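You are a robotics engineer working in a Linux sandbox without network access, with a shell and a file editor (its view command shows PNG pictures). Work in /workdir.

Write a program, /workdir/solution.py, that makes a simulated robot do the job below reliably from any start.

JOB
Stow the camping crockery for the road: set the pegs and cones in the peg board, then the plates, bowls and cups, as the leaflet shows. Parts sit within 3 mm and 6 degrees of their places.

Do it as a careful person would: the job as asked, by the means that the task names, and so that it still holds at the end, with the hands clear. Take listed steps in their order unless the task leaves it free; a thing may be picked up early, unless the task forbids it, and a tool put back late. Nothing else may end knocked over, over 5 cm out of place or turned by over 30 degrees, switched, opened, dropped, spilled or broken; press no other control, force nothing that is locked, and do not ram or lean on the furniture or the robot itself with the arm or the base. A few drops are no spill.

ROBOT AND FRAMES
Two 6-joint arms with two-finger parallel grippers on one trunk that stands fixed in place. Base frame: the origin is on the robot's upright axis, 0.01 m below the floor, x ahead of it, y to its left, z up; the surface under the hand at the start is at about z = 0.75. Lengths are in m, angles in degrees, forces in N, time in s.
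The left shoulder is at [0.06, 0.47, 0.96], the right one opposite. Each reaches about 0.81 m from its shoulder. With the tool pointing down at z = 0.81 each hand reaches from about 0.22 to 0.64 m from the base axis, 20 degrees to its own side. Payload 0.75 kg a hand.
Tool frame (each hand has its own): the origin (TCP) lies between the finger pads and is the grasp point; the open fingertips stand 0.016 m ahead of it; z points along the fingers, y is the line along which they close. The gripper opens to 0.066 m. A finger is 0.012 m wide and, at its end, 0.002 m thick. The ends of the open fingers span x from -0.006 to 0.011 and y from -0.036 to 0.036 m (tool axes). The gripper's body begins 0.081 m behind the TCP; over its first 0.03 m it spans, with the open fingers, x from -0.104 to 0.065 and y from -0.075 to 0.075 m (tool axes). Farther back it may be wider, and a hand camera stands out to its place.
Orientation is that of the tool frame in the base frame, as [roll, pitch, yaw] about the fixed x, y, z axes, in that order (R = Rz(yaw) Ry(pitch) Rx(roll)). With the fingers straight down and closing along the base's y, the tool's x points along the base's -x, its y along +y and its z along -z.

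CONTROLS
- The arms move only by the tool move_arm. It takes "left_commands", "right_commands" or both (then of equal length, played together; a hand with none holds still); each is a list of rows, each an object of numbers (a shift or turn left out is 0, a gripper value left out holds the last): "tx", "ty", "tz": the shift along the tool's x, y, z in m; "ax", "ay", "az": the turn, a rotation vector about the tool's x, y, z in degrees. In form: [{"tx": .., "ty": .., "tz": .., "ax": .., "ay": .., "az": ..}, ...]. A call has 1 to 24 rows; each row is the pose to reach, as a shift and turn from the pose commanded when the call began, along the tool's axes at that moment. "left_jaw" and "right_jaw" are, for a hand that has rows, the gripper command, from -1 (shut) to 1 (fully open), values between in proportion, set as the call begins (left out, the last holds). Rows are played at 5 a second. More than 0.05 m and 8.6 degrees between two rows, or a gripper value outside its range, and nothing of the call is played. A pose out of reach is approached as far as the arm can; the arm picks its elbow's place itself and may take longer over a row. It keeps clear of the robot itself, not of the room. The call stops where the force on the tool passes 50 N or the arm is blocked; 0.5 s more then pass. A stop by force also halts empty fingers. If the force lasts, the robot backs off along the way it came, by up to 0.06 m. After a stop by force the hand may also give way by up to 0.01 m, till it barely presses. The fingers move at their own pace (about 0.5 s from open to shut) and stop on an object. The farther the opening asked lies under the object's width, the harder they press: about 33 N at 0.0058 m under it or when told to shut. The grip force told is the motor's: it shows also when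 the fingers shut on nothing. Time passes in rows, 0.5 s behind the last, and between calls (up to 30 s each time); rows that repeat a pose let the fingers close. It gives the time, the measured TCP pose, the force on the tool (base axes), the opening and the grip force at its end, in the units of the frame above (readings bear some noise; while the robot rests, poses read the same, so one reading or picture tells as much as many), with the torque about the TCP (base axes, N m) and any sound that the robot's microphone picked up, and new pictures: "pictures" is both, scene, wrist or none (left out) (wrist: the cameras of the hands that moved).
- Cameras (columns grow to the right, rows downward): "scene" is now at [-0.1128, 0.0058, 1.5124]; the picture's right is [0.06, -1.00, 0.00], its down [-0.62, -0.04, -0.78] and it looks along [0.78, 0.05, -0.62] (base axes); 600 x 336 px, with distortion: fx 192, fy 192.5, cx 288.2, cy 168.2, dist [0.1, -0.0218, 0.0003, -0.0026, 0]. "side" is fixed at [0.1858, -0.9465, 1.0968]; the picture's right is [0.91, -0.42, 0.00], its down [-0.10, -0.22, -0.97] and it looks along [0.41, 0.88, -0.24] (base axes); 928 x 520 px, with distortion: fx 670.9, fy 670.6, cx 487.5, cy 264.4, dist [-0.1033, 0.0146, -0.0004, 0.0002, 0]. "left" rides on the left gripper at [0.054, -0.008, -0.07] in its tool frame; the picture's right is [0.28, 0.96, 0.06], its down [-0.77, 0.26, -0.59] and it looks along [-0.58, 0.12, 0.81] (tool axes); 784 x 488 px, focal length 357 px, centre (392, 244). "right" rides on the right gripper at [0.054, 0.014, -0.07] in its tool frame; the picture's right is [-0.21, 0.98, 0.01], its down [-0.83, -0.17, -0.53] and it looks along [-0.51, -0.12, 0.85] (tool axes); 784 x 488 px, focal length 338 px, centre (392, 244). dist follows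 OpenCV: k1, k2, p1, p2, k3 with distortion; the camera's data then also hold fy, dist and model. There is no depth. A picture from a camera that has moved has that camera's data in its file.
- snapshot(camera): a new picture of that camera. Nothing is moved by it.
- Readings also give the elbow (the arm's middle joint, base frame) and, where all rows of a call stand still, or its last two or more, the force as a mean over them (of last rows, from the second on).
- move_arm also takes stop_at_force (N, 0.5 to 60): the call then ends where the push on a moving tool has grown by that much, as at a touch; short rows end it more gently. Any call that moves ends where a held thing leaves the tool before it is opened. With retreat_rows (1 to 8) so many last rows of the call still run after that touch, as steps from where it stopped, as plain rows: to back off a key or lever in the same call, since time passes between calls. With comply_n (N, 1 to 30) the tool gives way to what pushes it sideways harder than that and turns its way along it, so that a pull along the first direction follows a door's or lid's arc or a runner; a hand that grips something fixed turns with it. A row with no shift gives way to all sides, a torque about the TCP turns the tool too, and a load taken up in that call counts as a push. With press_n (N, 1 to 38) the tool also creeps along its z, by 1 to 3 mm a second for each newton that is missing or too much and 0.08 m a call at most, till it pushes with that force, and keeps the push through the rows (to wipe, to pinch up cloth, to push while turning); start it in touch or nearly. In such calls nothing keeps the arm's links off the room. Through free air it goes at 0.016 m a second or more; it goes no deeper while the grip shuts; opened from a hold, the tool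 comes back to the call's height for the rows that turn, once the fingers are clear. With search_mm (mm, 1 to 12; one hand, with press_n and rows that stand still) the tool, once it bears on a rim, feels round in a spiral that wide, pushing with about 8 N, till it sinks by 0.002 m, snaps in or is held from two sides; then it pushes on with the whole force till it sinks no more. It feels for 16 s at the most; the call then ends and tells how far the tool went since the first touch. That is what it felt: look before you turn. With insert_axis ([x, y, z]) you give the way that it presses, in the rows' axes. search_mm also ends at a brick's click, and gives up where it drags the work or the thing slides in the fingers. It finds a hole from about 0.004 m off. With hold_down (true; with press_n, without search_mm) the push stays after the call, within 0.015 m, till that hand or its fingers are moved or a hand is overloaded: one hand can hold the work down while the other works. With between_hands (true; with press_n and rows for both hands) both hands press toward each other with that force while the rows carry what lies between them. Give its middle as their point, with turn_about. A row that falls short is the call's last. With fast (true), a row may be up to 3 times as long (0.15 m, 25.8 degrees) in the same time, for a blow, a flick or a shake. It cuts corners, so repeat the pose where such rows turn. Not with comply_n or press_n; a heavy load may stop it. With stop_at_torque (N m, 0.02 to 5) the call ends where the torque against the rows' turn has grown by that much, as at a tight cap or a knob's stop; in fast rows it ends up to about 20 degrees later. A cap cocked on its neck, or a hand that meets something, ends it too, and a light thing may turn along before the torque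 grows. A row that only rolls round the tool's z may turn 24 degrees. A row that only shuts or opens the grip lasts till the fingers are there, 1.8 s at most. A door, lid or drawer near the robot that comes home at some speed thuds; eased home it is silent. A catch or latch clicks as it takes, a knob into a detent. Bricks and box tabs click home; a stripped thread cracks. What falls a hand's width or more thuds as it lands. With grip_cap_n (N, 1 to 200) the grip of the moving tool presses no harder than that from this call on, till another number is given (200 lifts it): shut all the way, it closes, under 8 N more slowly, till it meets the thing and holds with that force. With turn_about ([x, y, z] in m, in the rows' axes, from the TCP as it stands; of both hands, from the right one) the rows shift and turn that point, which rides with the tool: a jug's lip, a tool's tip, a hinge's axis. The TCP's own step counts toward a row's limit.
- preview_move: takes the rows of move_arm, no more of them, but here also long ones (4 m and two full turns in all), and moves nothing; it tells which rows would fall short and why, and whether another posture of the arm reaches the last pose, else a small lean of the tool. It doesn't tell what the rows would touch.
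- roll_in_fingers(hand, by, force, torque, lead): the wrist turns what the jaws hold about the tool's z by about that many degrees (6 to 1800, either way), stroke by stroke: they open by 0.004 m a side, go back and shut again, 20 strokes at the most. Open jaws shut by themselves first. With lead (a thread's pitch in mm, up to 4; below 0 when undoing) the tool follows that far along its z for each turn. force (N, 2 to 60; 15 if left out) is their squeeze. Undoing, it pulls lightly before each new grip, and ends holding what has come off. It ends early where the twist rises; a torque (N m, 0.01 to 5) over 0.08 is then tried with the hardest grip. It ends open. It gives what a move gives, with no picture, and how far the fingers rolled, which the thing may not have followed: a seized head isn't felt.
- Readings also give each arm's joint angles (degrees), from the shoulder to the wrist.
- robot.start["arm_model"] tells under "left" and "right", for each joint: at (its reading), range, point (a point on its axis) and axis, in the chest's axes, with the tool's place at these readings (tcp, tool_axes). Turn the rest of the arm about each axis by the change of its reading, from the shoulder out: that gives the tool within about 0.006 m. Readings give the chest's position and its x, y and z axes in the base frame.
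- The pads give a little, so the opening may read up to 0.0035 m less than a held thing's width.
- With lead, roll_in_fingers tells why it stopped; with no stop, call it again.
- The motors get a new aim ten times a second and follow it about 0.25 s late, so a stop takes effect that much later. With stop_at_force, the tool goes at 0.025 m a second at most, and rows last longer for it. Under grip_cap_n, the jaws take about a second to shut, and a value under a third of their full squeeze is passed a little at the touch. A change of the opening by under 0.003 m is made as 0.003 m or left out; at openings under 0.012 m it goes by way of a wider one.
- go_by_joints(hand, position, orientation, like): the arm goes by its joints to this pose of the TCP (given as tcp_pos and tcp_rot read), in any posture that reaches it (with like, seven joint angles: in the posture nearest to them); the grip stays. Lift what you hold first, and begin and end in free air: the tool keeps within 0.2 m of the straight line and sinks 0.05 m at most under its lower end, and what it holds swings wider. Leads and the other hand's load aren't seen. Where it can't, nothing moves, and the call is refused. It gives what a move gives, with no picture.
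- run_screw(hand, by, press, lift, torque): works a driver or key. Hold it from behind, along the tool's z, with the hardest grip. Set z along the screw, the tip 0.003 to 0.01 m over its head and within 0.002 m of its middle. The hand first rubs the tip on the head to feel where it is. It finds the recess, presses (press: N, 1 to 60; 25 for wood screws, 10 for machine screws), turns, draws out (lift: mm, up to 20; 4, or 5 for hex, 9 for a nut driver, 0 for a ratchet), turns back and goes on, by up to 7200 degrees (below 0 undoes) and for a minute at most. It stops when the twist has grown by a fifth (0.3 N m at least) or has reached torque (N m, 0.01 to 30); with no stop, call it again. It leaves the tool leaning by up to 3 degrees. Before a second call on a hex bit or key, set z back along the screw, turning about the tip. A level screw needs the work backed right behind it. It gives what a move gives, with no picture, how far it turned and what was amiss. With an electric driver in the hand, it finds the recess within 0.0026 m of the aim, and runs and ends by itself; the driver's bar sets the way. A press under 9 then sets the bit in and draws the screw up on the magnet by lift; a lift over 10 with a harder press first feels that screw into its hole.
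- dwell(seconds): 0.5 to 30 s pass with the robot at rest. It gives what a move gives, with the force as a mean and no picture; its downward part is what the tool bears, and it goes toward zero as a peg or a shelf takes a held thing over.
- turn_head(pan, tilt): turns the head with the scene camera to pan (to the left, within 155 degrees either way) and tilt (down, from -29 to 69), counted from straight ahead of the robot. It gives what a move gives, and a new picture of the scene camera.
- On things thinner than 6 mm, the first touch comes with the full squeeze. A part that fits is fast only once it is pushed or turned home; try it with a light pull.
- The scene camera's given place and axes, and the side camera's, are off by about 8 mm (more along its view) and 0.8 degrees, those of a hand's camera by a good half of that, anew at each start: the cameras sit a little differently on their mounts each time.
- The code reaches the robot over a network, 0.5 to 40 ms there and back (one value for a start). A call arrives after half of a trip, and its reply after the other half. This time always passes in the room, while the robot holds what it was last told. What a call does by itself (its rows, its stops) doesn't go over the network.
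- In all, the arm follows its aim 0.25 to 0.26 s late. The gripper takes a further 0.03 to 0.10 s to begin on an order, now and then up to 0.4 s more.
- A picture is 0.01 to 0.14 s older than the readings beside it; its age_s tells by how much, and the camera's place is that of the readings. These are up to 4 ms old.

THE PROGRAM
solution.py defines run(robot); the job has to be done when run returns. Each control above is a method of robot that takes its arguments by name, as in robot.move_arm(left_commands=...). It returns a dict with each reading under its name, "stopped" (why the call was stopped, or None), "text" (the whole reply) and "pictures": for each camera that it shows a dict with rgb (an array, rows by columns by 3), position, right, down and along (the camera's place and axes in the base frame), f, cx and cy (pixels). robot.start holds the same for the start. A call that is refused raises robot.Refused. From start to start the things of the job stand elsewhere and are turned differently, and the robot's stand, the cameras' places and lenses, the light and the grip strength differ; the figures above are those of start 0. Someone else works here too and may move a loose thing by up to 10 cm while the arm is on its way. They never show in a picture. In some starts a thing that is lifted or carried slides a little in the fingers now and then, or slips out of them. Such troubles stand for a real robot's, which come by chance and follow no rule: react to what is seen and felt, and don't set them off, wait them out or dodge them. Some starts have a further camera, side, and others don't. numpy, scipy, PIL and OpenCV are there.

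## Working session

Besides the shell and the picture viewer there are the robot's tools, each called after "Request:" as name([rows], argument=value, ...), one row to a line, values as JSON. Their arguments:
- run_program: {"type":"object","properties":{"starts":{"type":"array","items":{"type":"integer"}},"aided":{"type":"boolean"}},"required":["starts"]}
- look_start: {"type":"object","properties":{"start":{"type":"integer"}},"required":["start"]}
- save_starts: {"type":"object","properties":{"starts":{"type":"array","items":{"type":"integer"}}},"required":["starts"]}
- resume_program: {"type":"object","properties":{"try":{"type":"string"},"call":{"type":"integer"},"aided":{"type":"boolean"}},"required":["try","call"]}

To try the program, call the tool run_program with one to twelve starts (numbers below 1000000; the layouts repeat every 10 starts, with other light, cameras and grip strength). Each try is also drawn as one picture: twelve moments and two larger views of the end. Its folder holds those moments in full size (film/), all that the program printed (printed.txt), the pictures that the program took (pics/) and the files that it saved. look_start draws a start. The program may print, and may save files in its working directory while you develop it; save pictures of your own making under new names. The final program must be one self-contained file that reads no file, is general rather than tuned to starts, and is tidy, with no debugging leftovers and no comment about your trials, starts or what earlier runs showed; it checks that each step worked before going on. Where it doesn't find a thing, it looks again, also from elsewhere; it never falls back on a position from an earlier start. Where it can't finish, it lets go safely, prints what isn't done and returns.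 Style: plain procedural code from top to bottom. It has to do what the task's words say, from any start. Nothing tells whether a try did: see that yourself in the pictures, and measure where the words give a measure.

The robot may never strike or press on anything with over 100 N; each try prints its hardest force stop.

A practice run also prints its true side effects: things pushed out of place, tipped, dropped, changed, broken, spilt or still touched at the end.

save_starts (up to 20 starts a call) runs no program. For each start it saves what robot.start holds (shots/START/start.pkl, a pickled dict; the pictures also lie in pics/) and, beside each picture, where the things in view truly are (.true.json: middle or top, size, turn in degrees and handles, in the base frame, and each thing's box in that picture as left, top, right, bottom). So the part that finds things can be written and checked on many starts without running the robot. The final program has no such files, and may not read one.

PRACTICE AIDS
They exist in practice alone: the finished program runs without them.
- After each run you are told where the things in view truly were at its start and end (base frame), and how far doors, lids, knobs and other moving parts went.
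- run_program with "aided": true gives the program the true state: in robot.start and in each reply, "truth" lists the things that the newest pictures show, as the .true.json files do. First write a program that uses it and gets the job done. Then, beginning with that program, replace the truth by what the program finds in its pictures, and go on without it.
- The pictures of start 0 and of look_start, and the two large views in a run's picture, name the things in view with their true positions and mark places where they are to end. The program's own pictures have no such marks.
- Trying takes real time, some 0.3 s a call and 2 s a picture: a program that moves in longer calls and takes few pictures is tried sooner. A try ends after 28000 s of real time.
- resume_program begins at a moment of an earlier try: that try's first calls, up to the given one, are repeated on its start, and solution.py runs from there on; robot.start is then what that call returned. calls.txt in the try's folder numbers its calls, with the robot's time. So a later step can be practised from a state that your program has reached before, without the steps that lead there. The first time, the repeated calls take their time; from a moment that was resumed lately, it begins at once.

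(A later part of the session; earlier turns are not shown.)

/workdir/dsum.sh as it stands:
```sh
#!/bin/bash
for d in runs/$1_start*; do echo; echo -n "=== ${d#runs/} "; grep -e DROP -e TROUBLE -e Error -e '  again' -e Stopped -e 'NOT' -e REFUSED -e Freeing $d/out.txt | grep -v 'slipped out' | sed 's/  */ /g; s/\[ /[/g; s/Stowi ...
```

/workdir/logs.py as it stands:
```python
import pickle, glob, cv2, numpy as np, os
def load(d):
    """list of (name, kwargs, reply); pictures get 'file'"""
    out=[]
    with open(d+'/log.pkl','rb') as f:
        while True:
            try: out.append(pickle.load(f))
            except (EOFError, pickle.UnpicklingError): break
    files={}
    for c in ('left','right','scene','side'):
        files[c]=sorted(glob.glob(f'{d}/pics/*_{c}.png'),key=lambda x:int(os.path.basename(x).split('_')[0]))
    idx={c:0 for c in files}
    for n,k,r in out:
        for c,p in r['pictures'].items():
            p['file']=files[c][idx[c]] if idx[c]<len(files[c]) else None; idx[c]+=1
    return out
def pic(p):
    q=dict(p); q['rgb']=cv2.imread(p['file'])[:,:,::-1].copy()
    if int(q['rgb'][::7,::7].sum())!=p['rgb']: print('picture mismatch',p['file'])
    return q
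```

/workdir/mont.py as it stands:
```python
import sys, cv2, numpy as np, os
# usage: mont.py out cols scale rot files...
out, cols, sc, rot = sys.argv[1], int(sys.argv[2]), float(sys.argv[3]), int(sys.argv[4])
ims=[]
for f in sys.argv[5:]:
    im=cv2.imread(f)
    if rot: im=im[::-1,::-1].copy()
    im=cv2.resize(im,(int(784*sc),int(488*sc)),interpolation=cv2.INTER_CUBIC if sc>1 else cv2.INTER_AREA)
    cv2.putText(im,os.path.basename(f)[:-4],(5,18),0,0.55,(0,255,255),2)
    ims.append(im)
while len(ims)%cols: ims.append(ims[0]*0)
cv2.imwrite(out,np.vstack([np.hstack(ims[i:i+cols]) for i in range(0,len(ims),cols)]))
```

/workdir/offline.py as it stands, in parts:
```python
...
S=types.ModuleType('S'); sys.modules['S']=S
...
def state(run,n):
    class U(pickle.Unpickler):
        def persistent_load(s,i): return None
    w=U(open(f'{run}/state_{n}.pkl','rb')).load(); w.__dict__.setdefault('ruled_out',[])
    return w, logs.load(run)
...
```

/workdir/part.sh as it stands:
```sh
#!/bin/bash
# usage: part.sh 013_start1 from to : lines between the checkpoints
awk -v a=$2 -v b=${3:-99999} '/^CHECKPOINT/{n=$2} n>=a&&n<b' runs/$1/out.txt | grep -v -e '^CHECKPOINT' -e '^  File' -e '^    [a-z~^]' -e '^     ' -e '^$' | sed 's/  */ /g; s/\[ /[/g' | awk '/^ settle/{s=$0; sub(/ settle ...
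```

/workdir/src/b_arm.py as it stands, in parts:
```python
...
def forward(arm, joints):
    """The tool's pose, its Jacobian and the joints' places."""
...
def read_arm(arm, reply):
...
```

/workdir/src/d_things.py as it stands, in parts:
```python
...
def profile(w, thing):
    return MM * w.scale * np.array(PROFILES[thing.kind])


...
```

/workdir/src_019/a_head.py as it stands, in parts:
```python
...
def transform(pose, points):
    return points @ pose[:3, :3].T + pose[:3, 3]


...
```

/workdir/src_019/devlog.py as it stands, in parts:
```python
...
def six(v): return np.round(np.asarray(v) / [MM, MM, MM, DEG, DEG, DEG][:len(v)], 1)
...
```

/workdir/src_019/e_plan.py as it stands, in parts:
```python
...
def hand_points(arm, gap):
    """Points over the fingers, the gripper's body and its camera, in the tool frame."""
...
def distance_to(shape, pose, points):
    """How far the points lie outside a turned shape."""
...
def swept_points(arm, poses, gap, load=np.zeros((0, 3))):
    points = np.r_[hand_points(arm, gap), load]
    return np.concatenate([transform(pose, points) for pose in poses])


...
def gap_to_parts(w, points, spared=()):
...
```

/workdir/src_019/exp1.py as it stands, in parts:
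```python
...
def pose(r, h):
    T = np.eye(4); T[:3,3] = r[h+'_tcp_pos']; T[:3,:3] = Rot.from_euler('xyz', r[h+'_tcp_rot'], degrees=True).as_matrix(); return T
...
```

```bash
cd /workdir && ./dsum.sh 021 30 | sed 's/\[-*0\. -*0\. 1\.\]/up/g'
```

```text
=== 021_start12 
DROP 138 peg [-117 277 27] |  again 175 white [-67 -8 6] [0.12 0.99 0. ]
DROP 437 cone [-119 -191 42] |  again 449 grey [4 1 0. ] up
DROP 479 plate [43 94 109] |  again 491 teal [-8 -9. 0] up
DROP 641 bowl [175 -345 36] |  again 652 orange [-7 -6 9] [-0.94 -0.15 0.32] | T 715 yellow cup: moved. |  again 722 yellow [-21 -3 -18] up
DROP 754 cup [-114 -324 27] |  again 765 blue [0 0 -19. ] up
=== 021_start17 
DROP 67 peg [-113 220 27] | T held 131 it does not go into its place | T held 197 it does not go into its place |  again 207 white [1 2 -0] up
DROP 471 cone [-133 -189 42] |  again 483 grey [7 15. 2] [0.11 -0.04 0.99]
DROP 548 plate [11 375 109] |  again 559 teal [-12 6 -18] up
DROP 626 bowl [122 -238 66] |  again 637 orange [-30 -10 8] [-0.94 -0.11 0.33]
DROP 747 cup [-253 -195 7. ] |  again 758 blue [0 -0 -18] up
=== 021_start19 
DROP 97 peg [-45 242 87] |  again 107 white [-10 -22 6. ] [-0.83 -0.56 0. ]
DROP 404 cone [9 -225 27]
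DROP 449 plate [41 77 97] |  again 461 teal [-1 -0 0] up
DROP 587 bowl [119 -255 17] |  again 598 orange [15 -0 -17] up | T 628 orange bowl: moved. |  again 636 orange [64 -65 -17] up | T 636 orange bowl: no grip takes it to its place. |  again 648 orange [-18 -0 -10] [0.11 0.03 0.99] | T 648 orange bowl: no grip takes it to its place. |  again 697 orange [-276 342 8. ] [-0.02 -0.06 1. ] |  again 704 white [-19 -16 6] [-0.97 -0.24 0. ] |  again 838 white [5 -6 6] [-0.62 -0.78 -0. ] | T 838 white peg: no grip takes it to its place. |  again 844 white [-34. -42 6] [0.62 0.78 0.01] |  again 917 white [-105 -127 3] [-0.99 0.16 0.01] | T 921 white peg: moved. | T 1022 white peg: no grip takes it to its place. |  again 1036 white [36 40 4] [-0.83 -0 0.39] | T 1040 white peg: moved. |  again 1057 white [-54 -26 29. ] [0.77 0 -0.21] | T 1057 white peg: no grip takes it to its place. | T 1159 white peg: the part was not found. | Stopped: the white peg at column 3, row 2 could not be stowed.
=== 021_start2 
DROP 252 peg [-25 263 26] | T held 313 it does not go into its place |  again 385 white [-0 1 0. ] up
DROP 504 cone [22 -246 31]
DROP 602 plate [-46 404 3] |  again 614 teal [-1 0 -19. ] up
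DROP 699 bowl [188 -396 17] |  again 710 orange [-18. 7 -18] up
DROP 826 cup [-108 -327. 7] |  again 837 blue [-25 1 -19. ] up
=== 021_start21 
DROP 87 peg [-85 240 37] |  again 98 white [0 -2 -0. ] up
DROP 280 cone [16 -234 101] |  again 290 grey [0 2 0] up
DROP 373 plate [51 270 99. ] |  again 385 teal [-16 51 -7] [0.03 0.22 0.98] | T 423 teal plate: moved. |  again 432 teal [15 0 -19] up
DROP 499 bowl [275. -378 15] |  again 511 orange [15. -1 -18] up
DROP 588 cup [-27 -317 89] |  again 598 red [-6 -4 -19] up
=== 021_start7 
DROP 141 peg [-74 58 40] |  again 153 white [27 -103 6] [-0.24 0.97 -0. ] | T held 221 the arm did not get there
DROP 386 cone [-83 -24 102] |  again 397 grey [1 0 14] up
DROP 482 plate [12 350 67] |  again 492 teal [-13 5. -18] up | T held 616 it does not go into its place | T held 694 it does not go into its place |  again 868 orange [-34. -9 -19. ] up
DROP 982 cup [39 -343 13] |  again 993 yellow [8 1 -18] up
=== 021_start9 
DROP 229 peg [-9 200 27] | T held 289 it does not go into its place
DROP 459 cone [-56 -53 101] |  again 470 grey [-1 0 13] up
DROP 524 plate [140 194 90] |  again 535 teal [-22 41 -17] up
DROP 602 bowl [122 -258 50] |  again 613 orange [-30 -14 -17] up
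DROP 685 cup [79 -340 95] |  again 695 yellow [-2 0 -17] up
```

```bash
cd /workdir && ./part.sh 021_start19 620 706 | grep -v -e 'cand.* -\?0\.0[01]. ' | awk '/check/{if($NF<0.8)print; next} {print}' | cut -c1-110 | head -42; python3 mont.py v/a.png 3 0.65 0 runs/021_start19/m0636_?f{0,1,2}.jpg runs/021_start19/m0697_?f1.jpg runs/021_start19/m0704_?f{0,1}.jpg
```

```text
CARRY 624 orange (4, 2) right direct cost 1.4 from [774.7 -423.9 743.2] tilt 27 cpu 0.1
 before grip 628 [0.1 -0.2 1.7 -0. -0.1 0. ] 0.05 0.00
TROUBLE 628 Stowing the orange bowl at column 5, row 3: it is not where it was.
 cand orange [839.4 -489.6 742.9] [0. -0. 1.] 0.479 0.71 0.97
 cand orange [841.6 -490.2 742.7] [0. 0. 1.] 0.388 0.69 0.87
 adopt orange [839.4 -489.6 742.9] [0. -0. 1.] 0.479
 again 636 orange [64.7 -65.6 -17.1] [0. -0. 1.]
TROUBLE 636 Stowing the orange bowl at column 5, row 3: no grip takes it to its place.
 cand orange [838.3 -489.2 743.7] [0.03 0. 1. ] 0.538 0.74 0.98
 cand orange [837. -489.6 744.7] [0.03 0.01 1. ] 0.462 0.71 0.89
 cand orange [838.4 -489. 743.8] [0.02 -0. 1. ] 0.536 0.74 0.98
 cand orange [837.2 -488. 744.9] [0.02 -0.01 1. ] 0.417 0.69 0.95
 cand orange [829.1 -487.3 750.3] [0.02 -0.02 1. ] 0.147 0.49 0.75
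 cand orange [837.6 -488. 744.6] [0.02 -0.02 1. ] 0.423 0.69 0.96
 cand orange [837.7 -488.4 744.5] [0.02 -0.01 1. ] 0.427 0.69 0.96
 cand orange [836.7 -487.8 745.2] [0.02 -0.01 1. ] 0.415 0.68 0.96
 cand orange [820.8 -490.1 749.2] [0.11 0.03 0.99] 0.160 0.42 0.72
 cand orange [838.2 -488.2 744.3] [0.02 -0.01 1. ] 0.425 0.69 0.97
 cand orange [838.5 -488.1 744.2] [0.02 -0.02 1. ] 0.423 0.69 0.97
 adopt orange [820.8 -490.1 749.2] [0.11 0.03 0.99] 0.160
 again 648 orange [-18.6 -0.5 -10.7] [0.11 0.03 0.99]
TROUBLE 648 Stowing the orange bowl at column 5, row 3: no grip takes it to its place.
 cand orange [839.6 -489.3 742.6] [0.03 -0. 1. ] 0.476 0.74 0.98
 cand orange [827.7 -487.9 751.1] [0.01 0. 1. ] 0.127 0.47 0.78
 check white (2, 1) 3 [7.4 -3.7 -2.1] lean 11.2 0.54
 check white (3, 2) 2 [-0.9 -5.7 3.6] lean 6.3 0.46
 cand orange [551.5 -158.8 761.3] [0.01 -0.01 1. ] 0.594 0.76 0.99
 check white (2, 3) 2 [3. -3.3 0.9] lean 4.8 0.69
 cand orange [412.6 -319.1 795.6] [0.13 0.84 0.52] 0.030 0.26 0.72
 check white (2, 1) 3 [1.3 1.6 0.9] lean 1.8 0.64
 check white (0, 3) 2 [0.4 0.1 0.2] lean 0.7 0.79
 check white (2, 3) 3 [-1.1 0.4 -0.4] lean 2.0 0.65
 cand orange [549.3 -154.8 763.2] [-0.01 -0.02 1. ] 0.542 0.67 0.89
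 cand orange [551.3 -158.1 761.2] [0. -0. 1.] 0.589 0.68 0.95
 cand orange [544. -147.6 767.9] [-0.02 -0.06 1. ] 0.340 0.57 0.75
 cand orange [549.7 -153.2 764. ] [0.02 -0.02 1. ] 0.416 0.60 0.77
 adopt orange [544. -147.6 767.9] [-0.02 -0.06 1. ] 0.340
 again 697 orange [-276.8 342.6 8. ] [-0.02 -0.06 1. ]
 check white (2, 1) 3 [0. -1.3 2.2] lean 11.9 0.59
 cand white [711.1 -240.3 760. ] [-0. -0. 1.] -0.096 0.00 0.76
 cand white [540. -123.5 766.2] [-0.97 -0.24 0. ] 0.120 0.70 0.97
```

View /workdir/v/a.png

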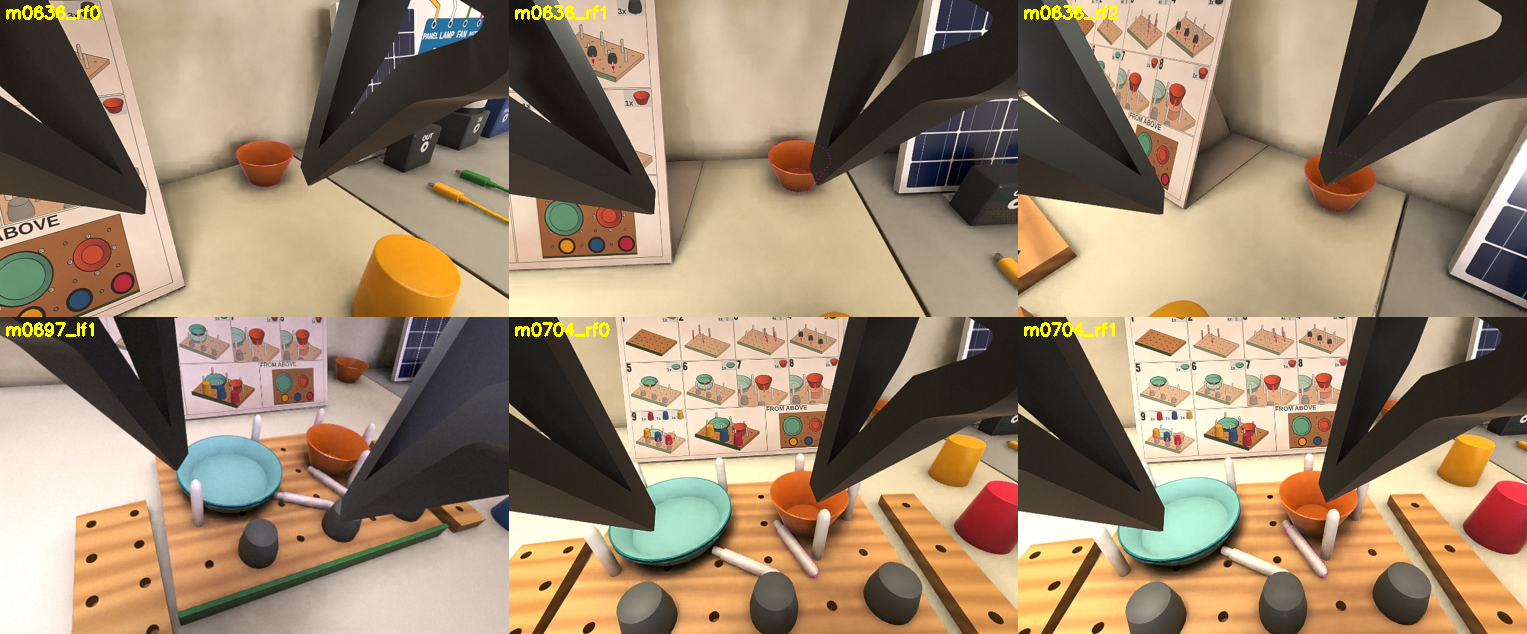

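```bash
cd /workdir && cat > an31.py <<'E'
from offline import *
w,L=state('runs/021_start19',624)
for i in range(625,692):
    n,k,r=L[i]
    if n=='move_arm':
        for a in w.arms: S.read_arm(a,r)
        a=w.arms['right_commands' in k]
        pts=S.forward(a,a.joints+a.offsets)[2]
        if len(k[a.name+'_commands'])>1: print(i,a.name[0],S.six(a.pose[:3,3]).astype(int),(a.joints/S.DEG).astype(int),'wr',S.six(pts[4]).astype(int),'%.0f'%(1e3*S.gap_to_parts(w,S.swept_points(a,[a.pose],a.gap))))
    else: print('   ',os.path.basename(list(r['pictures'].values())[0]['file']),end='')
E
python3 an31.py | tr -s ' ' | head -34; grep -n -B1 -A1 SOUND runs/021_start19/out.txt | head
```

```text
626 r [ 708 -424 834] [ 4 52 54 0 46 85] wr [ 620 -431 1012] 30
627 r [ 709 -430 832] [ 3 52 53 0 46 87] wr [ 620 -436 1010] 30
 678_right.png629 r [ 689 -431 879] [ 3 44 60 0 48 87] wr [ 601 -438 1058] 30
631 r [ 643 -334 905] [ 19 38 65 -21 54 46] wr [ 556 -302 1081] 30
 682_right.png633 r [ 642 -394 929] [ 8 35 64 -2 58 2] wr [ 572 -399 1115] 30
 684_right.png635 r [ 647 -478 925] [ -5 40 56 14 68 -51] wr [ 595 -521 1112] 30
 686_right.png637 r [ 701 -379 885] [ 15 47 56 -29 49 51] wr [ 594 -329 1046] 30
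 688_right.png639 r [ 686 -447 903] [ 2 40 62 -2 48 2] wr [ 592 -446 1079] 30
 690_right.png641 r [ 682 -512 906] [ -7 42 58 16 55 -39] wr [ 596 -548 1082] 30
 692_right.png643 r [ 604 -299 926] [ 23 37 61 -16 68 54] wr [ 546 -266 1114] 30
 694_right.png645 r [ 590 -372 944] [11 29 70 -1 67 2] wr [ 547 -377 1138] 30
 696_right.png647 r [ 577 -460 928] [ -4 25 82 16 58 -56] wr [ 526 -507 1115] 30
 698_right.png649 r [ 680 -415 907] [ 8 40 61 -13 51 25] wr [ 588 -393 1082] 30
 701_right.png651 r [ 683 -474 926] [ -1 46 45 4 67 -15] wr [ 617 -487 1113] 30
 703_right.png653 r [ 674 -544 908] [-12 45 52 22 63 -56] wr [ 597 -597 1084] 30
 705_right.png655 r [ 603 -301 927] [ 23 37 62 -17 68 54] wr [ 544 -268 1114] 30
 707_right.png657 r [ 590 -371 943] [11 30 69 -1 67 2] wr [ 548 -376 1138] 30
 709_right.png659 r [ 576 -459 927] [ -3 25 82 16 58 -55] wr [ 525 -505 1114] 30
 711_right.png661 l [ 476 283 1004] [23 8 91 0 63 4] wr [ 423 306 1196] 30
662 r [ 559 -124 905] [ 42 44 55 -25 65 60] wr [ 467 -103 1081] 30
 714_right.png664 r [ 588 -227 945] [ 24 40 51 1 75 -13] wr [ 554 -251 1140] 30
 716_right.png666 r [ 598 -293 928] [ 13 35 65 15 64 -52] wr [ 562 -352 1114] 30
 718_right.png668 r [ 402 -304 927] [ 35 3 114 -22 53 71] wr [ 341 -274 1114] 30
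 720_right.png670 r [ 441 -368 966] [15 11 93 0 78 3] wr [ 455 -366 1165] 30
 722_right.png672 r [ 378 -466 927] [ -8 -8 128 20 49 -68] wr [ 330 -514 1114] 30
 724_right.png674 r [ 384 -124 928] [ 55 21 88 -21 64 76] wr [ 319 -104 1115] 30
 727_right.png676 r [ 436 -192 966] [36 25 71 0 85 2] wr [ 447 -184 1164] 30
 729_right.png678 r [ 413 -308 926] [ 17 3 114 19 50 -64] wr [ 388 -371 1113] 30
 731_right.png680 l [601 141 889] [ 24 42 65 28 45 -46] wr [ 542 243 1051] 30
 733_left.png682 l [556 47 909] [42 48 47 -9 58 26] wr [ 471 86 1086] 30
 735_left.png 736_left.png685 r [ 210 -296 925] [ 66 -16 137 -22 63 105] wr [ 152 -261 1113] 30
686 r [ 209 -296 926] [ 66 -17 137 -22 63 106] wr [ 150 -261 1113] 30
 739_right.png688 r [ 238 -376 964] [ 27 -24 132 0 74 8] wr [ 251 -372 1162] 30
 741_right.png690 r [ 230 -517 926] [ -35 -24 143 19 69 -123] wr [ 214 -583 1113] 30
```

```bash
cd /workdir && ls runs/021_start19/m06[12]*.jpg | tr '\n' ' '; python3 mont.py v/b.png 3 0.55 1 runs/021_start19/pics/{674_left,714_right,716_right,720_right,727_right,729_right}.png; grep -e 'REST' -e CARRY runs/021_start19/out.txt | tail -22 | head -16 | tr -s ' ' | cut -c1-90
```

```text
runs/021_start19/m0610_l.jpg runs/021_start19/m0610_r.jpg runs/021_start19/m0617_l.jpg runs/021_start19/m0617_r.jpg runs/021_start19/m0624_l.jpg runs/021_start19/m0624_r.jpg runs/021_start19/m0628_r.jpg  REST white [0.4 0.2 0. ] lean 0.0 board [ 6.3 1.4 -0.3]
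CARRY 371 grey (1, 0) right direct cost 0.1 from [ 404.3 -278. 760.1] tilt 24 cpu 1.1
 REST grey [0.5 0.3 0.2] lean 0.1 board [ 6.8 1. -0.4]
CARRY 396 grey (3, 0) right direct cost 0.0 from [ 545.5 -304. 760. ] tilt 18 cpu 0.2
 REST grey [0.4 0.1 0.2] lean 0.1 board [ 6.8 1.2 -0.4]
CARRY 417 grey (5, 0) right direct cost 0.1 from [ 474.9 -291. 760.1] tilt 6 cpu 0.2
 REST grey [0.4 0.2 0.3] lean 0.0 board [ 6.6 1.2 -0.5]
CARRY 441 teal (1, 2) left direct cost 1.5 from [721.1 201.2 742.2] tilt 31 cpu 0.8
CARRY 461 teal (1, 2) left direct cost 2.5 from [576.3 -0.2 760.4] tilt 31 cpu 0.2
 REST teal [0.3 1.3 0.7] lean 0.3 board [ 6.8 1. -0.5]
CARRY 502 teal (1, 2) left direct cost 0.9 from [393.8 304.2 742.7] tilt 31 cpu 0.4
 REST teal [ 3. -0.4 0.2] lean 0.7 board [ 6.7 1. -0.5]
CARRY 546 teal (1, 2) left direct cost 2.4 from [577.6 -3.5 766.9] tilt 30 cpu 0.2
 REST teal [ 1.3 -0.2 -0.5] lean 0.3 board [ 6.9 1.1 -0.6]
CARRY 578 orange (4, 2) right direct cost 0.3 from [ 656. -334.1 742.6] tilt 20 cpu 0.2
CARRY 598 orange (4, 2) right direct cost 0.3 from [ 670.6 -333.6 742.7] tilt 20 cpu 0.2[ WARN:0@0.008] global loadsave.cpp:275 findDecoder imread_('runs/021_start19/pics/674_left.png'): can't open/read file: check file path/integrity
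Traceback (most recent call last):
  File "/workdir/mont.py", line 7, in <module>
    if rot: im=im[::-1,::-1].copy()
               ~~^^^^^^^^^^^
TypeError: 'NoneType' object is not subscriptable
```

View /workdir/v/b.png

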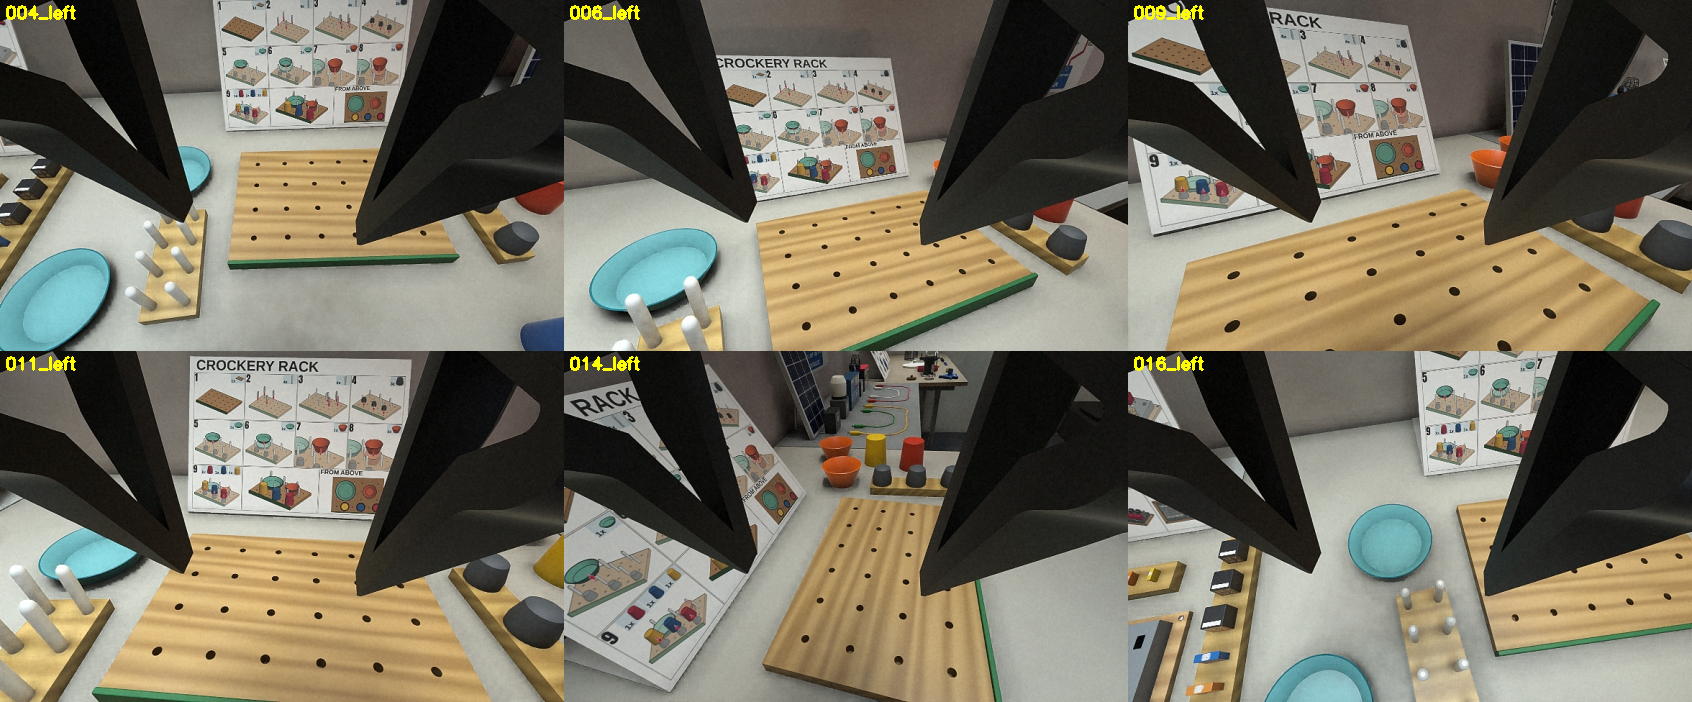

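```bash
cd /workdir && python3 mont.py v/b.png 3 0.55 1 runs/021_start19/pics/67[2-4]_*.png runs/021_start19/pics/{714_right,716_right,727_right,729_right}.png
```

```text
(no output)
```

View /workdir/v/b.png

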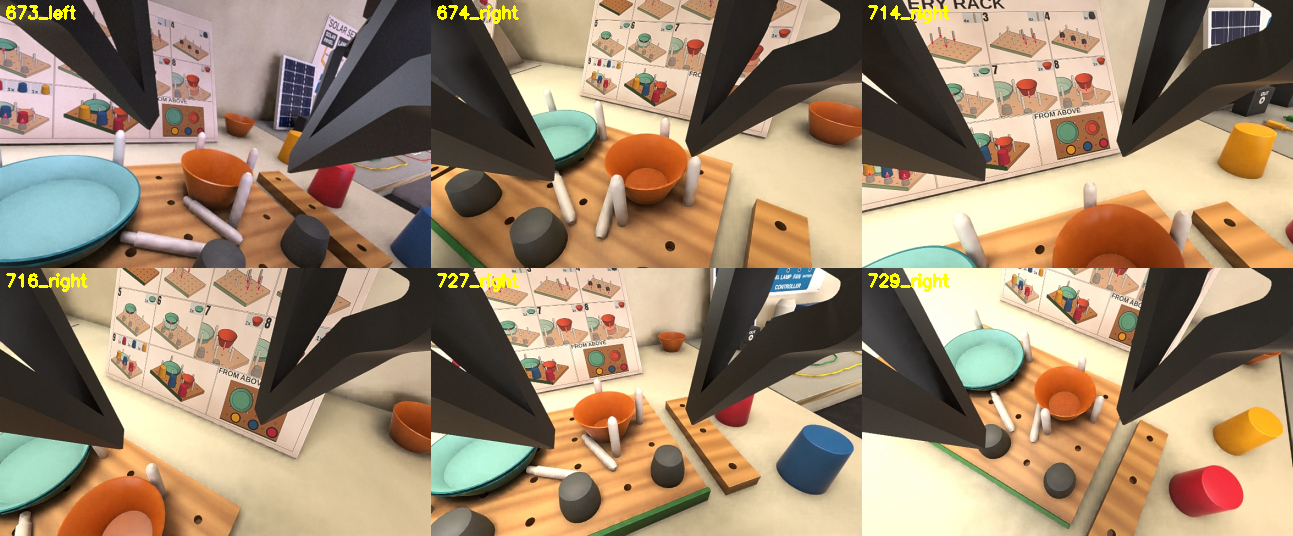

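```bash
cd /workdir && ls runs/021_start19/m04[4-9]*.jpg | xargs -n1 basename | tr '\n' ' '; python3 mont.py v/b.png 3 0.55 0 runs/021_start19/m0441_l.jpg runs/021_start19/m0461_lf{1,2}.jpg
```

```text
m0441_l.jpg m0441_r.jpg m0445_l.jpg m0461_lf0.jpg m0461_lf1.jpg m0461_lf2.jpg m0465_l.jpg m0472_l.jpg m0472_r.jpg m0476_l.jpg m0476_r.jpg m0480_l.jpg m0480_r.jpg m0487_l.jpg m0487_r.jpg m0494_l.jpg m0494_r.jpg 
```

View /workdir/v/b.png

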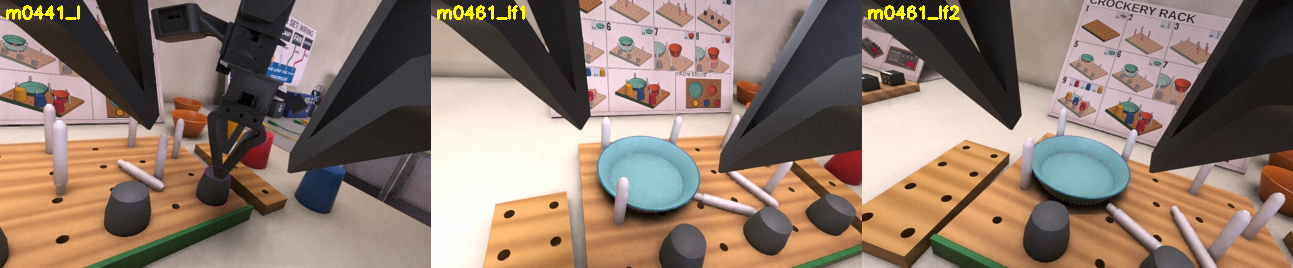

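```bash
cd /workdir && grep -e 'REST' -e CARRY runs/021_start19/out.txt | head -26 | tr -s ' ' | sed 's/cpu.*//; s/lean.*board//' | cut -c1-90 | paste - - ; F=$(grep '^  put' runs/021_start19/out.txt | awk '$2>190&&$2<420{printf "runs/021_start19/m%04d_l.jpg ", $2}'); python3 mont.py v/b.png 3 0.55 0 $F
```

```text
CARRY 35 white (2, 3) right direct cost 0.6 from [433. 136.8 760.1] tilt 48 	 REST white [0.4 0.2 0. ]  [-0.3 0.1 -0. ]
CARRY 63 white (0, 3) left direct cost 0.7 from [437.9 179.5 760.1] tilt 48 	 REST white [ 0.3 -0.4 0.1]  [ 0.4 -0.2 -0. ]
CARRY 88 white (2, 1) left direct cost 0.4 from [480.8 174.6 760.1] tilt 42 	CARRY 107 white (2, 1) left direct cost 0.4 from [526. 167.6 760.2] tilt 42 
 REST white [ 0.4 -0.3 0. ]  [ 0.4 0.1 -0.1]	CARRY 132 white (0, 1) left direct cost 0.0 from [478.3 129.7 759.9] tilt 24 
 REST white [ 0.1 -0.2 0.2]  [ 1. -0.6 -0.1]	CARRY 154 white (4, 3) left relay cost 0.1 from [521.2 124.9 760.1] tilt 30 
 REST white [ 0.4 -0.5 0. ]  [ 1.4 -0.7 -0.1]	CARRY 180 white (4, 3) right direct cost 0.0 from [457.5 -42.3 760. ] tilt 18 
 REST white [0.2 0.2 0.1]  [3. 0.4 0.2]	CARRY 217 white (3, 2) left relay cost 0.1 from [568.9 162.6 760. ] tilt 30 
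 REST white [ 0.4 -0.3 0.1]  [3.8 0. 0.3]	CARRY 252 white (3, 2) right direct cost 0.0 from [459.7 -41.9 760. ] tilt 18 
 REST white [0.2 0.2 0. ]  [4. 0.2 0.2]	CARRY 278 white (5, 2) left relay cost 0.1 from [564.2 119.9 759.8] tilt 30 
 REST white [ 0.4 -0.5 0.1]  [ 4.4 -0.2 0.2]	CARRY 305 white (5, 2) right direct cost 0.0 from [460.4 -42.3 760. ] tilt 12 
 REST white [0. 0.2 0.1]  [4.1 0.3 0.2]	CARRY 338 white (4, 1) right direct cost 4.0 from [473.9 141.1 766. ] tilt 42 
 REST white [0.4 0.2 0. ]  [ 6.3 1.4 -0.3]	CARRY 371 grey (1, 0) right direct cost 0.1 from [ 404.3 -278. 760.1] tilt 24 
 REST grey [0.5 0.3 0.2]  [ 6.8 1. -0.4]	CARRY 396 grey (3, 0) right direct cost 0.0 from [ 545.5 -304. 760. ] tilt 18 
```

View /workdir/v/b.png

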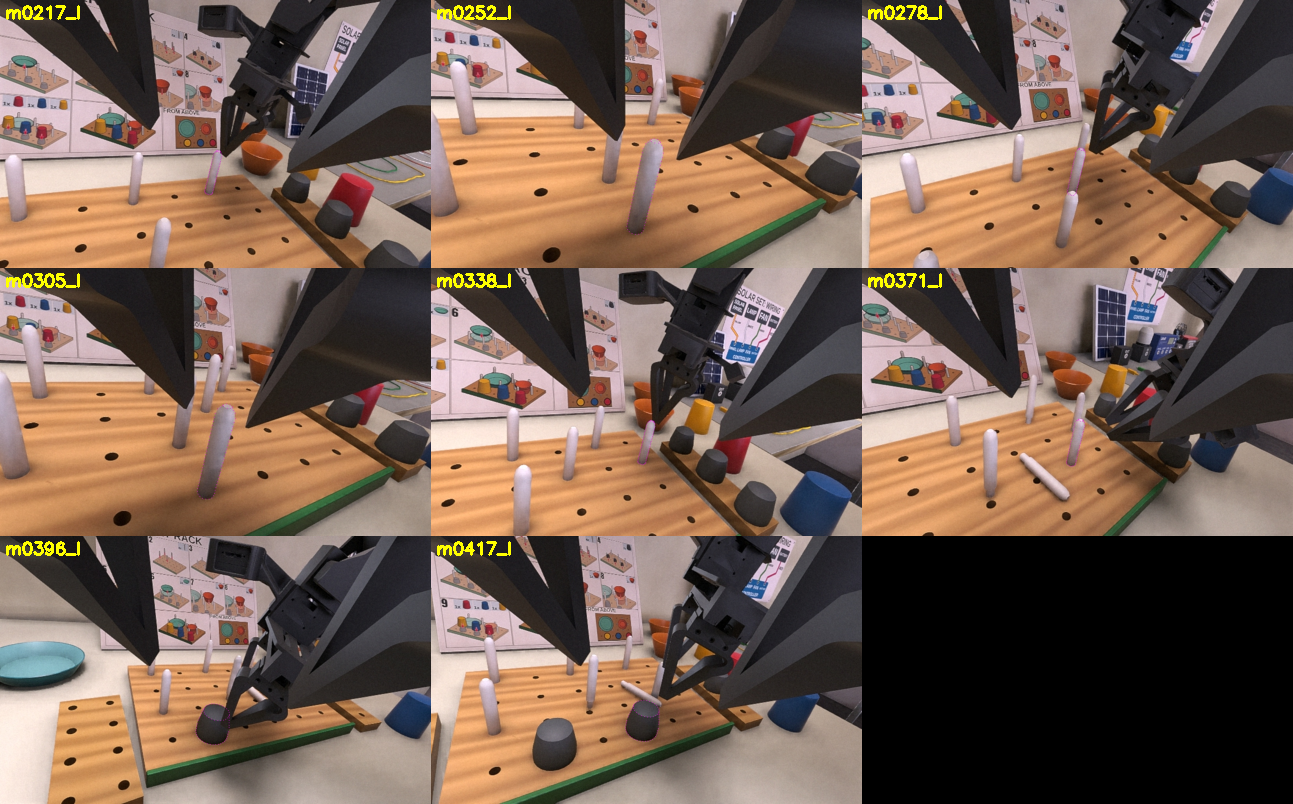

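```bash
cd /workdir && cat > an31.py <<'E'
from offline import *
w,L=state('runs/021_start19',338)
for i in range(339,356):
    n,k,r=L[i]
    if n=='move_arm':
        for a in w.arms: S.read_arm(a,r)
        a=w.arms['right_commands' in k]; H=S.hand_points(a,a.gap); P=S.transform(a.pose,H); g=[]
        for t in w.things:
            if t.place and t.place.hole in ((2,1),(3,2)):
                d=S.distance_to(S.profile(w,t),t.pose,P); g.append('%.0f %s'%(1e3*d.min(),S.six(H[d.argmin()]).astype(int)))
        print(i,a.name[0],len(k[a.name+'_commands']),S.six(a.pose[:3,3]).astype(int),a.pose[:3,0],g,a.force.round())
    else: print('   ',os.path.basename(list(r['pictures'].values())[0]['file']),end='')
print([(t.place.hole,S.six(t.pose[:3,3])) for t in w.things if t.place and t.place.hole in ((2,1),(3,2))])
E
python3 an31.py | tr -s ' '; ./part.sh 021_start19 338 371 | cut -c1-130 | head -8;  python3 mont.py v/b.png 3 0.6 0 $(ls runs/021_start19/m03{4,5}*.jpg | head -3)
```

```text
339 r 1 [ 533 -214 851] [-0.86 -0.45 -0.22] ['140 [ -7 31 -20]', '89 [-2 18 9]'] [ 6. 3. -6.]
340 l 10 [482 57 966] [-0.64 0.6 -0.47] ['151 [ -1 -34 16]', '202 [ -1 -34 16]'] [10. -9. -2.]
341 l 9 [491 195 997] [-0.8 0.49 -0.35] ['262 [ -1 -34 16]', '318 [ -1 -34 16]'] [11. -8. 0.]
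342 r 24 [510 -78 863] [ 0.34 -0.94 0.02] ['33 [-1 14 16]', '44 [ 8 -14 16]'] [-8. -7. 1.]
343 r 24 [406 96 863] [0.62 0.42 0.67] ['149 [-25 75 -78]', '208 [-25 75 -78]'] [-2. -4. 3.]
344 r 6 [406 96 800] [0.62 0.42 0.66] ['118 [ 10 75 -78]', '186 [ 28 75 -78]'] [-5. -9. 4.]
 384_right.png346 r 6 [436 113 774] [0.61 0.41 0.67] ['99 [ 10 75 -78]', '172 [ 10 75 -78]'] [ -6. -12. 7.]
347 r 3 [436 113 773] [0.61 0.41 0.68] ['99 [ 10 75 -78]', '172 [ 10 75 -78]'] [-0. -2. 8.]
348 r 3 [436 113 773] [0.61 0.42 0.68] ['99 [ 10 75 -78]', '172 [ 10 75 -78]'] [4. 8. 7.]
349 r 3 [436 113 773] [0.61 0.42 0.68] ['99 [ 10 75 -78]', '172 [ 10 75 -78]'] [ 4. 10. 8.]
350 r 3 [436 113 773] [0.6 0.42 0.68] ['99 [ 10 75 -78]', '172 [ 10 75 -78]'] [4. 9. 9.]
351 r 5 [437 112 773] [0.62 0.41 0.67] ['98 [ 10 75 -78]', '171 [ 10 75 -78]'] [ -4. -11. 9.]
352 r 7 [434 112 794] [0.62 0.41 0.67] ['104 [ -7 75 -78]', '175 [ 10 75 -78]'] [ 8. 18. -7.]
353 r 24 [478 21 894] [ 0.79 -0.59 0.18] ['85 [11 13 1]', '139 [ 65 21 -64]'] [11. 13. -3.]
354 r 24 [ 489 -156 898] [-0.54 -0.42 -0.73] ['112 [ 3 6 16]', '92 [-1 -5 16]'] [ 8. 6. -4.]
355 r 9 [ 489 -155 836] [-0.54 -0.4 -0.74] ['90 [-1 6 16]', '65 [-1 -5 16]'] [0. 1. 4.]
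[((2, 1), array([512.2, -48.7, 760. ])), ((3, 2), array([ 557.1, -107.4, 760. ]))]

CARRY 338 white (4, 1) right direct cost 4.0 from [473.9 141.1 766. ] tilt 42 cpu 2.4
 before grip 345 [3.4 -0.6 1. -0. 0. 0. ] 0.97 0.70s[1.6 1.7 4.9]s[1.8 2.1 4.8]s[1.6 2.2 4.7]s[1.6 2.1 4.7]
 shut 351 [10.6] 32.9 [2.8 0.8 4.6 0.4 -0.3 -0.3]
 held 358 [-1.6 0. -0.9 0.2 1. -0.3] 0.97 0.34 11+0[-0.2 -0.6 0.5] 7+3[-0.6 -0. 0.2] [10.3]
 at [-3.8 -0.7 29.3] lean 0.9 [-inf]s[-3.9 -0.9 13.1]s[-0.7 -0.6 0.4]s[-1. -1.5 -1.6]s[-0.2 -0.3 -0.6] d[10.5] [-0.4 -0. ] [9.4] d
 held 366 [0.2 0.3 0.4 -0.2 0.2 -0.1] 0.97 0.38 9+0[-0. -0.5 0.6] 5+2[-0.4 0.1 0.1] [10.6]
 at [0.1 0.5 -0.3] lean 0.2 [-inf]
```

View /workdir/v/b.png

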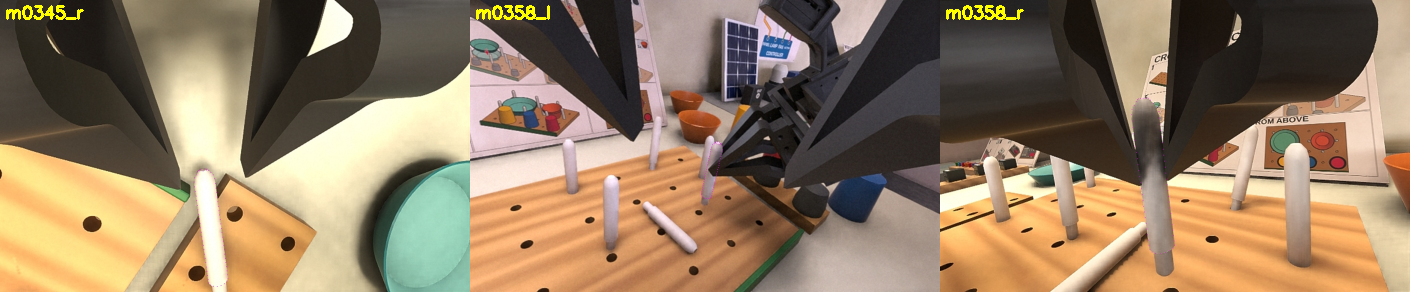

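```bash
cd /workdir && for d in runs/019_start*; do awk '/CHECKPOINT.*end/{p=1} p' $d/out.txt | grep '  check' | sed 's/  */ /g; s/\[ /[/' | awk -v d=${d#runs/019_} '{n++; s[$2 $3 $4]=1} $NF<0.86{bad=bad " |" $2 $3 $4 " n" $5 " " $6 " " $7 " " $8 " " $NF} END{print d, n, length(s), bad}'; done; ./part.sh 021_start17 60 135 | grep -e '^ at' -e held | cut -c1-170 | head -12;  ./part.sh 021_start7 540 620 | grep -e '^ at' -e held -e CARRY -e REST | cut -c1-150 | head -14
```

```text
start23 20 12  |white(0,3) n3 [0.3 -0.2 -0.4] 0.68 |white(2,3) n3 [0.1 -0.3 -0.3] 0.64 |white(0,3) n3 [-0.4 -0.9 0.1] 0.61
start26 22 13  |white(2,3) n3 [0.5 -0.7 -0. 0.72 |white(0,3) n3 [-0.1 -0. -0. 0.85 |white(0,3) n2 [-0.9 -1.1 -0.2] 0.62
start27 19 12  |white(2,3) n3 [0.2 -0.7 -0.4] 0.69 |white(0,3) n2 [-0.8 -1.3 -1.5] 0.67
start28 20 12  |white(0,3) n2 [0.3 -0.4 -0.3] 0.79 |white(2,3) n3 [0. -0.6 -0.1] 0.68 |white(0,3) n2 [0.5 -0.1 0.2] 0.56
start29 22 13  |white(2,3) n3 [0.5 -0.1 -0.2] 0.66 |white(0,3) n3 [0.4 -0.5 -0.2] 0.80
start31 17 12  |white(0,3) n2 [6.7 2.5 -1.3] 0.73 |white(2,3) n3 [1. -0.7 -0.2] 0.72 |white(2,3) n3 [0. -0.3 0.2] 0.82
start32 19 13  |white(2,3) n3 [-0.3 0.3 -0.1] 0.55 |white(0,3) n3 [0.1 -0.5 -0.1] 0.74
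start37 18 11  |white(2,3) n3 [0.2 -0.4 -0.3] 0.72 |white(0,3) n3 [0.6 -0.5 -0.4] 0.77
 held 74 [10.1 -0.1 17.7 -0.4 -0.3 0.2] 0.90 0.53 0+1[-0. -0.1 0.1] 5+1[-0.1 0.1 -0. ] [10.]
 at [-0.3 0.5 8.4] lean 0.2 [-inf]
 held 78 [0.1 -0.1 -0.4 0.1 -0.5 -0.1] 0.90 0.55 0+1[0.2 -0.3 0.5] 5+1[-0.3 0.2 -0. ] [10.]
 at [-1.4 -0.4 27.2] lean 0.1 [-inf]s[-1.4 -0.4 9.9]s[-1.2 -0.6 -1.3]s[-0.4 0.1 -1.8] d[11.2] [-0.8 -0.7] [10.8] d[5.1] [0.8 -1.2] [8.2] d[5.1] [0.6 -1.2] [8.2] d[5.1] [1
 held 86 [-0.1 0.2 0.7 -0.1 0.9 0.1] 0.89 0.51 0+1[0. -0. 0.] 5+1[-0.2 0.1 -0. ] [10.]
 at [0.5 -0.5 7.7] lean 0.5 [-inf]s[0.4 -0.4 -9.6]s[-0.5 -0.1 1.4] d[11.2] [0.8 -0.5] [11.5] d[5.1] [1. -1.3] [7.8] d[5.1] [1. -1.2] [7.8] d[5.1] [1. -1.1] [7.8]
 held 93 [-1.1 -0. -1.1 -0.1 0.8 0.1] 0.91 0.49 0+1[0. 0. 0.] 5+1[-0.2 0. -0. ] [9.6]
 at [0.3 -0.4 9.3] lean 0.4 [-inf]s[0.2 -0.4 -8. ]s[-1.3 0.2 -1. ]s[0.7 -0.6 0.8]s[-0.7 -0.2 0.1] d[11.2] [0.4 -1. ] [11.5] d[5.1] [3.3 -2.7] [9.5] d[5.1] [3.5 -2.5] [9.5
 held 102 [-0.6 -0.2 0. -0.2 3.8 0.2] 0.92 0.50 0+1[0.1 -0.2 0.4] 5+1[-0.2 0.2 0.1] [9.6]
 at [0.3 -0.9 9.8] lean 2.7 [-inf]s[-0.2 -0.5 -7.5]s[-0. -1. 0.1]s[-1.1 0.4 -0.3]s[-2. 1.1 -2.4] d[11.2] [1.1 -1.4] [13.] d[5.1] [3.1 -2.1] [10.2] d[5.1] [3. -2.1] [10.2]
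 held 112 [-0.4 -0. 0.9 -0.1 3. 0.1] 0.87 0.49 0+1[0.1 -0.2 0.4] 5+1[-0.2 0.2 0.1] [9.6]
 at [0.4 -0.3 9.7] lean 2.3 [-inf]s[-0.1 -0. -7.6]s[0.1 -1.5 0.6]s[0.6 -1.3 0.6]s[0.2 -0.9 0.6] d[11.2] [0.5 -0.9] [12.3] d[5.1] [2. -2.4] [9.8] d[5.1] [0.9 -1.6] [9.8] d
CARRY 541 teal (1, 2) left direct cost 1.1 from [564.4 53.4 765.5] tilt 27 cpu 0.1
 held 551 [-0.3 0.3 0.1 0.3 0.2 -0.3] 0.96 0.64 0+1[-0. 0. 0.] 0+5[0.2 0.1 -0.1] [6.2]
 at [1.9 0.6 9.1] lean 3.5 [-inf]s[2.6 0.2 1. ]s[0.5 1.7 -1.2]s[0.3 1.6 -1.2]s[0.1 1.3 -1.1] d[3.1] [-0.5 -0.5] [5.9] d[3.1] [-0.4 -0.8] [5.9] d[3.1] 
 held 560 [0.2 -0.1 -0.2 -0.6 -0.1 0.1] 0.95 0.66 0+1[-0. 0.1 0. ] 0+5[0.2 -0.3 -0.1] [6.2]
 at [-0.1 -1.4 5.6] lean 0.2 [-inf]s[-0.1 -1.4 -2.6]s[-0.9 -0.1 -1.7]s[-0.5 1.7 -1.6]s[-0.6 -0.2 -0.7] d[3.1] [0.9 -1.2] [6.3] d[3.1] [1.5 -1.8] [6.2]
 held 568 [-0.2 -0.1 -0.1 -0.8 0. -0.1] 0.97 0.69 0+1[-0. 0.1 0. ] 0+5[0.3 -0.2 -0. ] [6.2]
 at [2.2 -1.8 5.6] lean 0.3 [-inf]s[2.3 -1.7 -2.5]s[0.5 -0.2 -2.4]s[-1.1 0.5 -2.2]s[-0.5 1.1 -1.2] d[3.1] [0.6 -2.1] [6.2] d[3.1] [1.4 -2.3] [6.5] d[3
 held 577 [0. 0. 0. 0.3 -0. 0. ] 0.95 0.69 0+1[-0. 0.1 0. ] 0+5[0.2 -0.2 -0. ] [6.2]
 at [1.6 -2.2 6.5] lean 0.9 [-inf]s[1.4 -2.1 -1.7]s[0.1 0.5 -1.5] d[3.1] [0.8 0.3] [6.3] d[3.1] [1.1 0.1] [6.2] d[3.1] [1.2 -0.2] [6.1]
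 held 583 [-0.1 -0.1 -0.1 -0.6 0. -0. ] 0.95 0.67 0+1[-0. 0.1 0. ] 0+5[0.2 -0.2 -0.1] [6.2]
 at [1.2 -0.1 5.5] lean 0.2 [-inf]s[1.3 -0.1 -2.7]s[-0.9 1.1 -1.9]s[-0.6 1.9 -1.2]s[-1.1 0.4 -1. ] d[3.1] [1.5 -0.6] [6.1] d[3.1] [1.2 -2.2] [6.1] d[3
 held 592 [0.2 0.1 -0. 0.4 -0.1 0.2] 0.96 0.69 0+1[-0. 0.1 0. ] 0+5[0.3 -0.3 -0.1] [6.2]
 at [1.3 -2.2 6.5] lean 0.9 [-inf]s[1.1 -2.2 -1.6]s[-0.2 -0.1 -0.2] d[3.1] [1. -0.2] [6.3] d[3.1] [1.4 -0.3] [6.3] d[3.1] [0.7 -1.5] [6.1]
 held 598 [-0. 0. -0. -0.5 -0. -0. ] 0.96 0.67 0+1[-0. 0. 0.] 0+5[0.3 -0.2 -0.1] [6.2]
```

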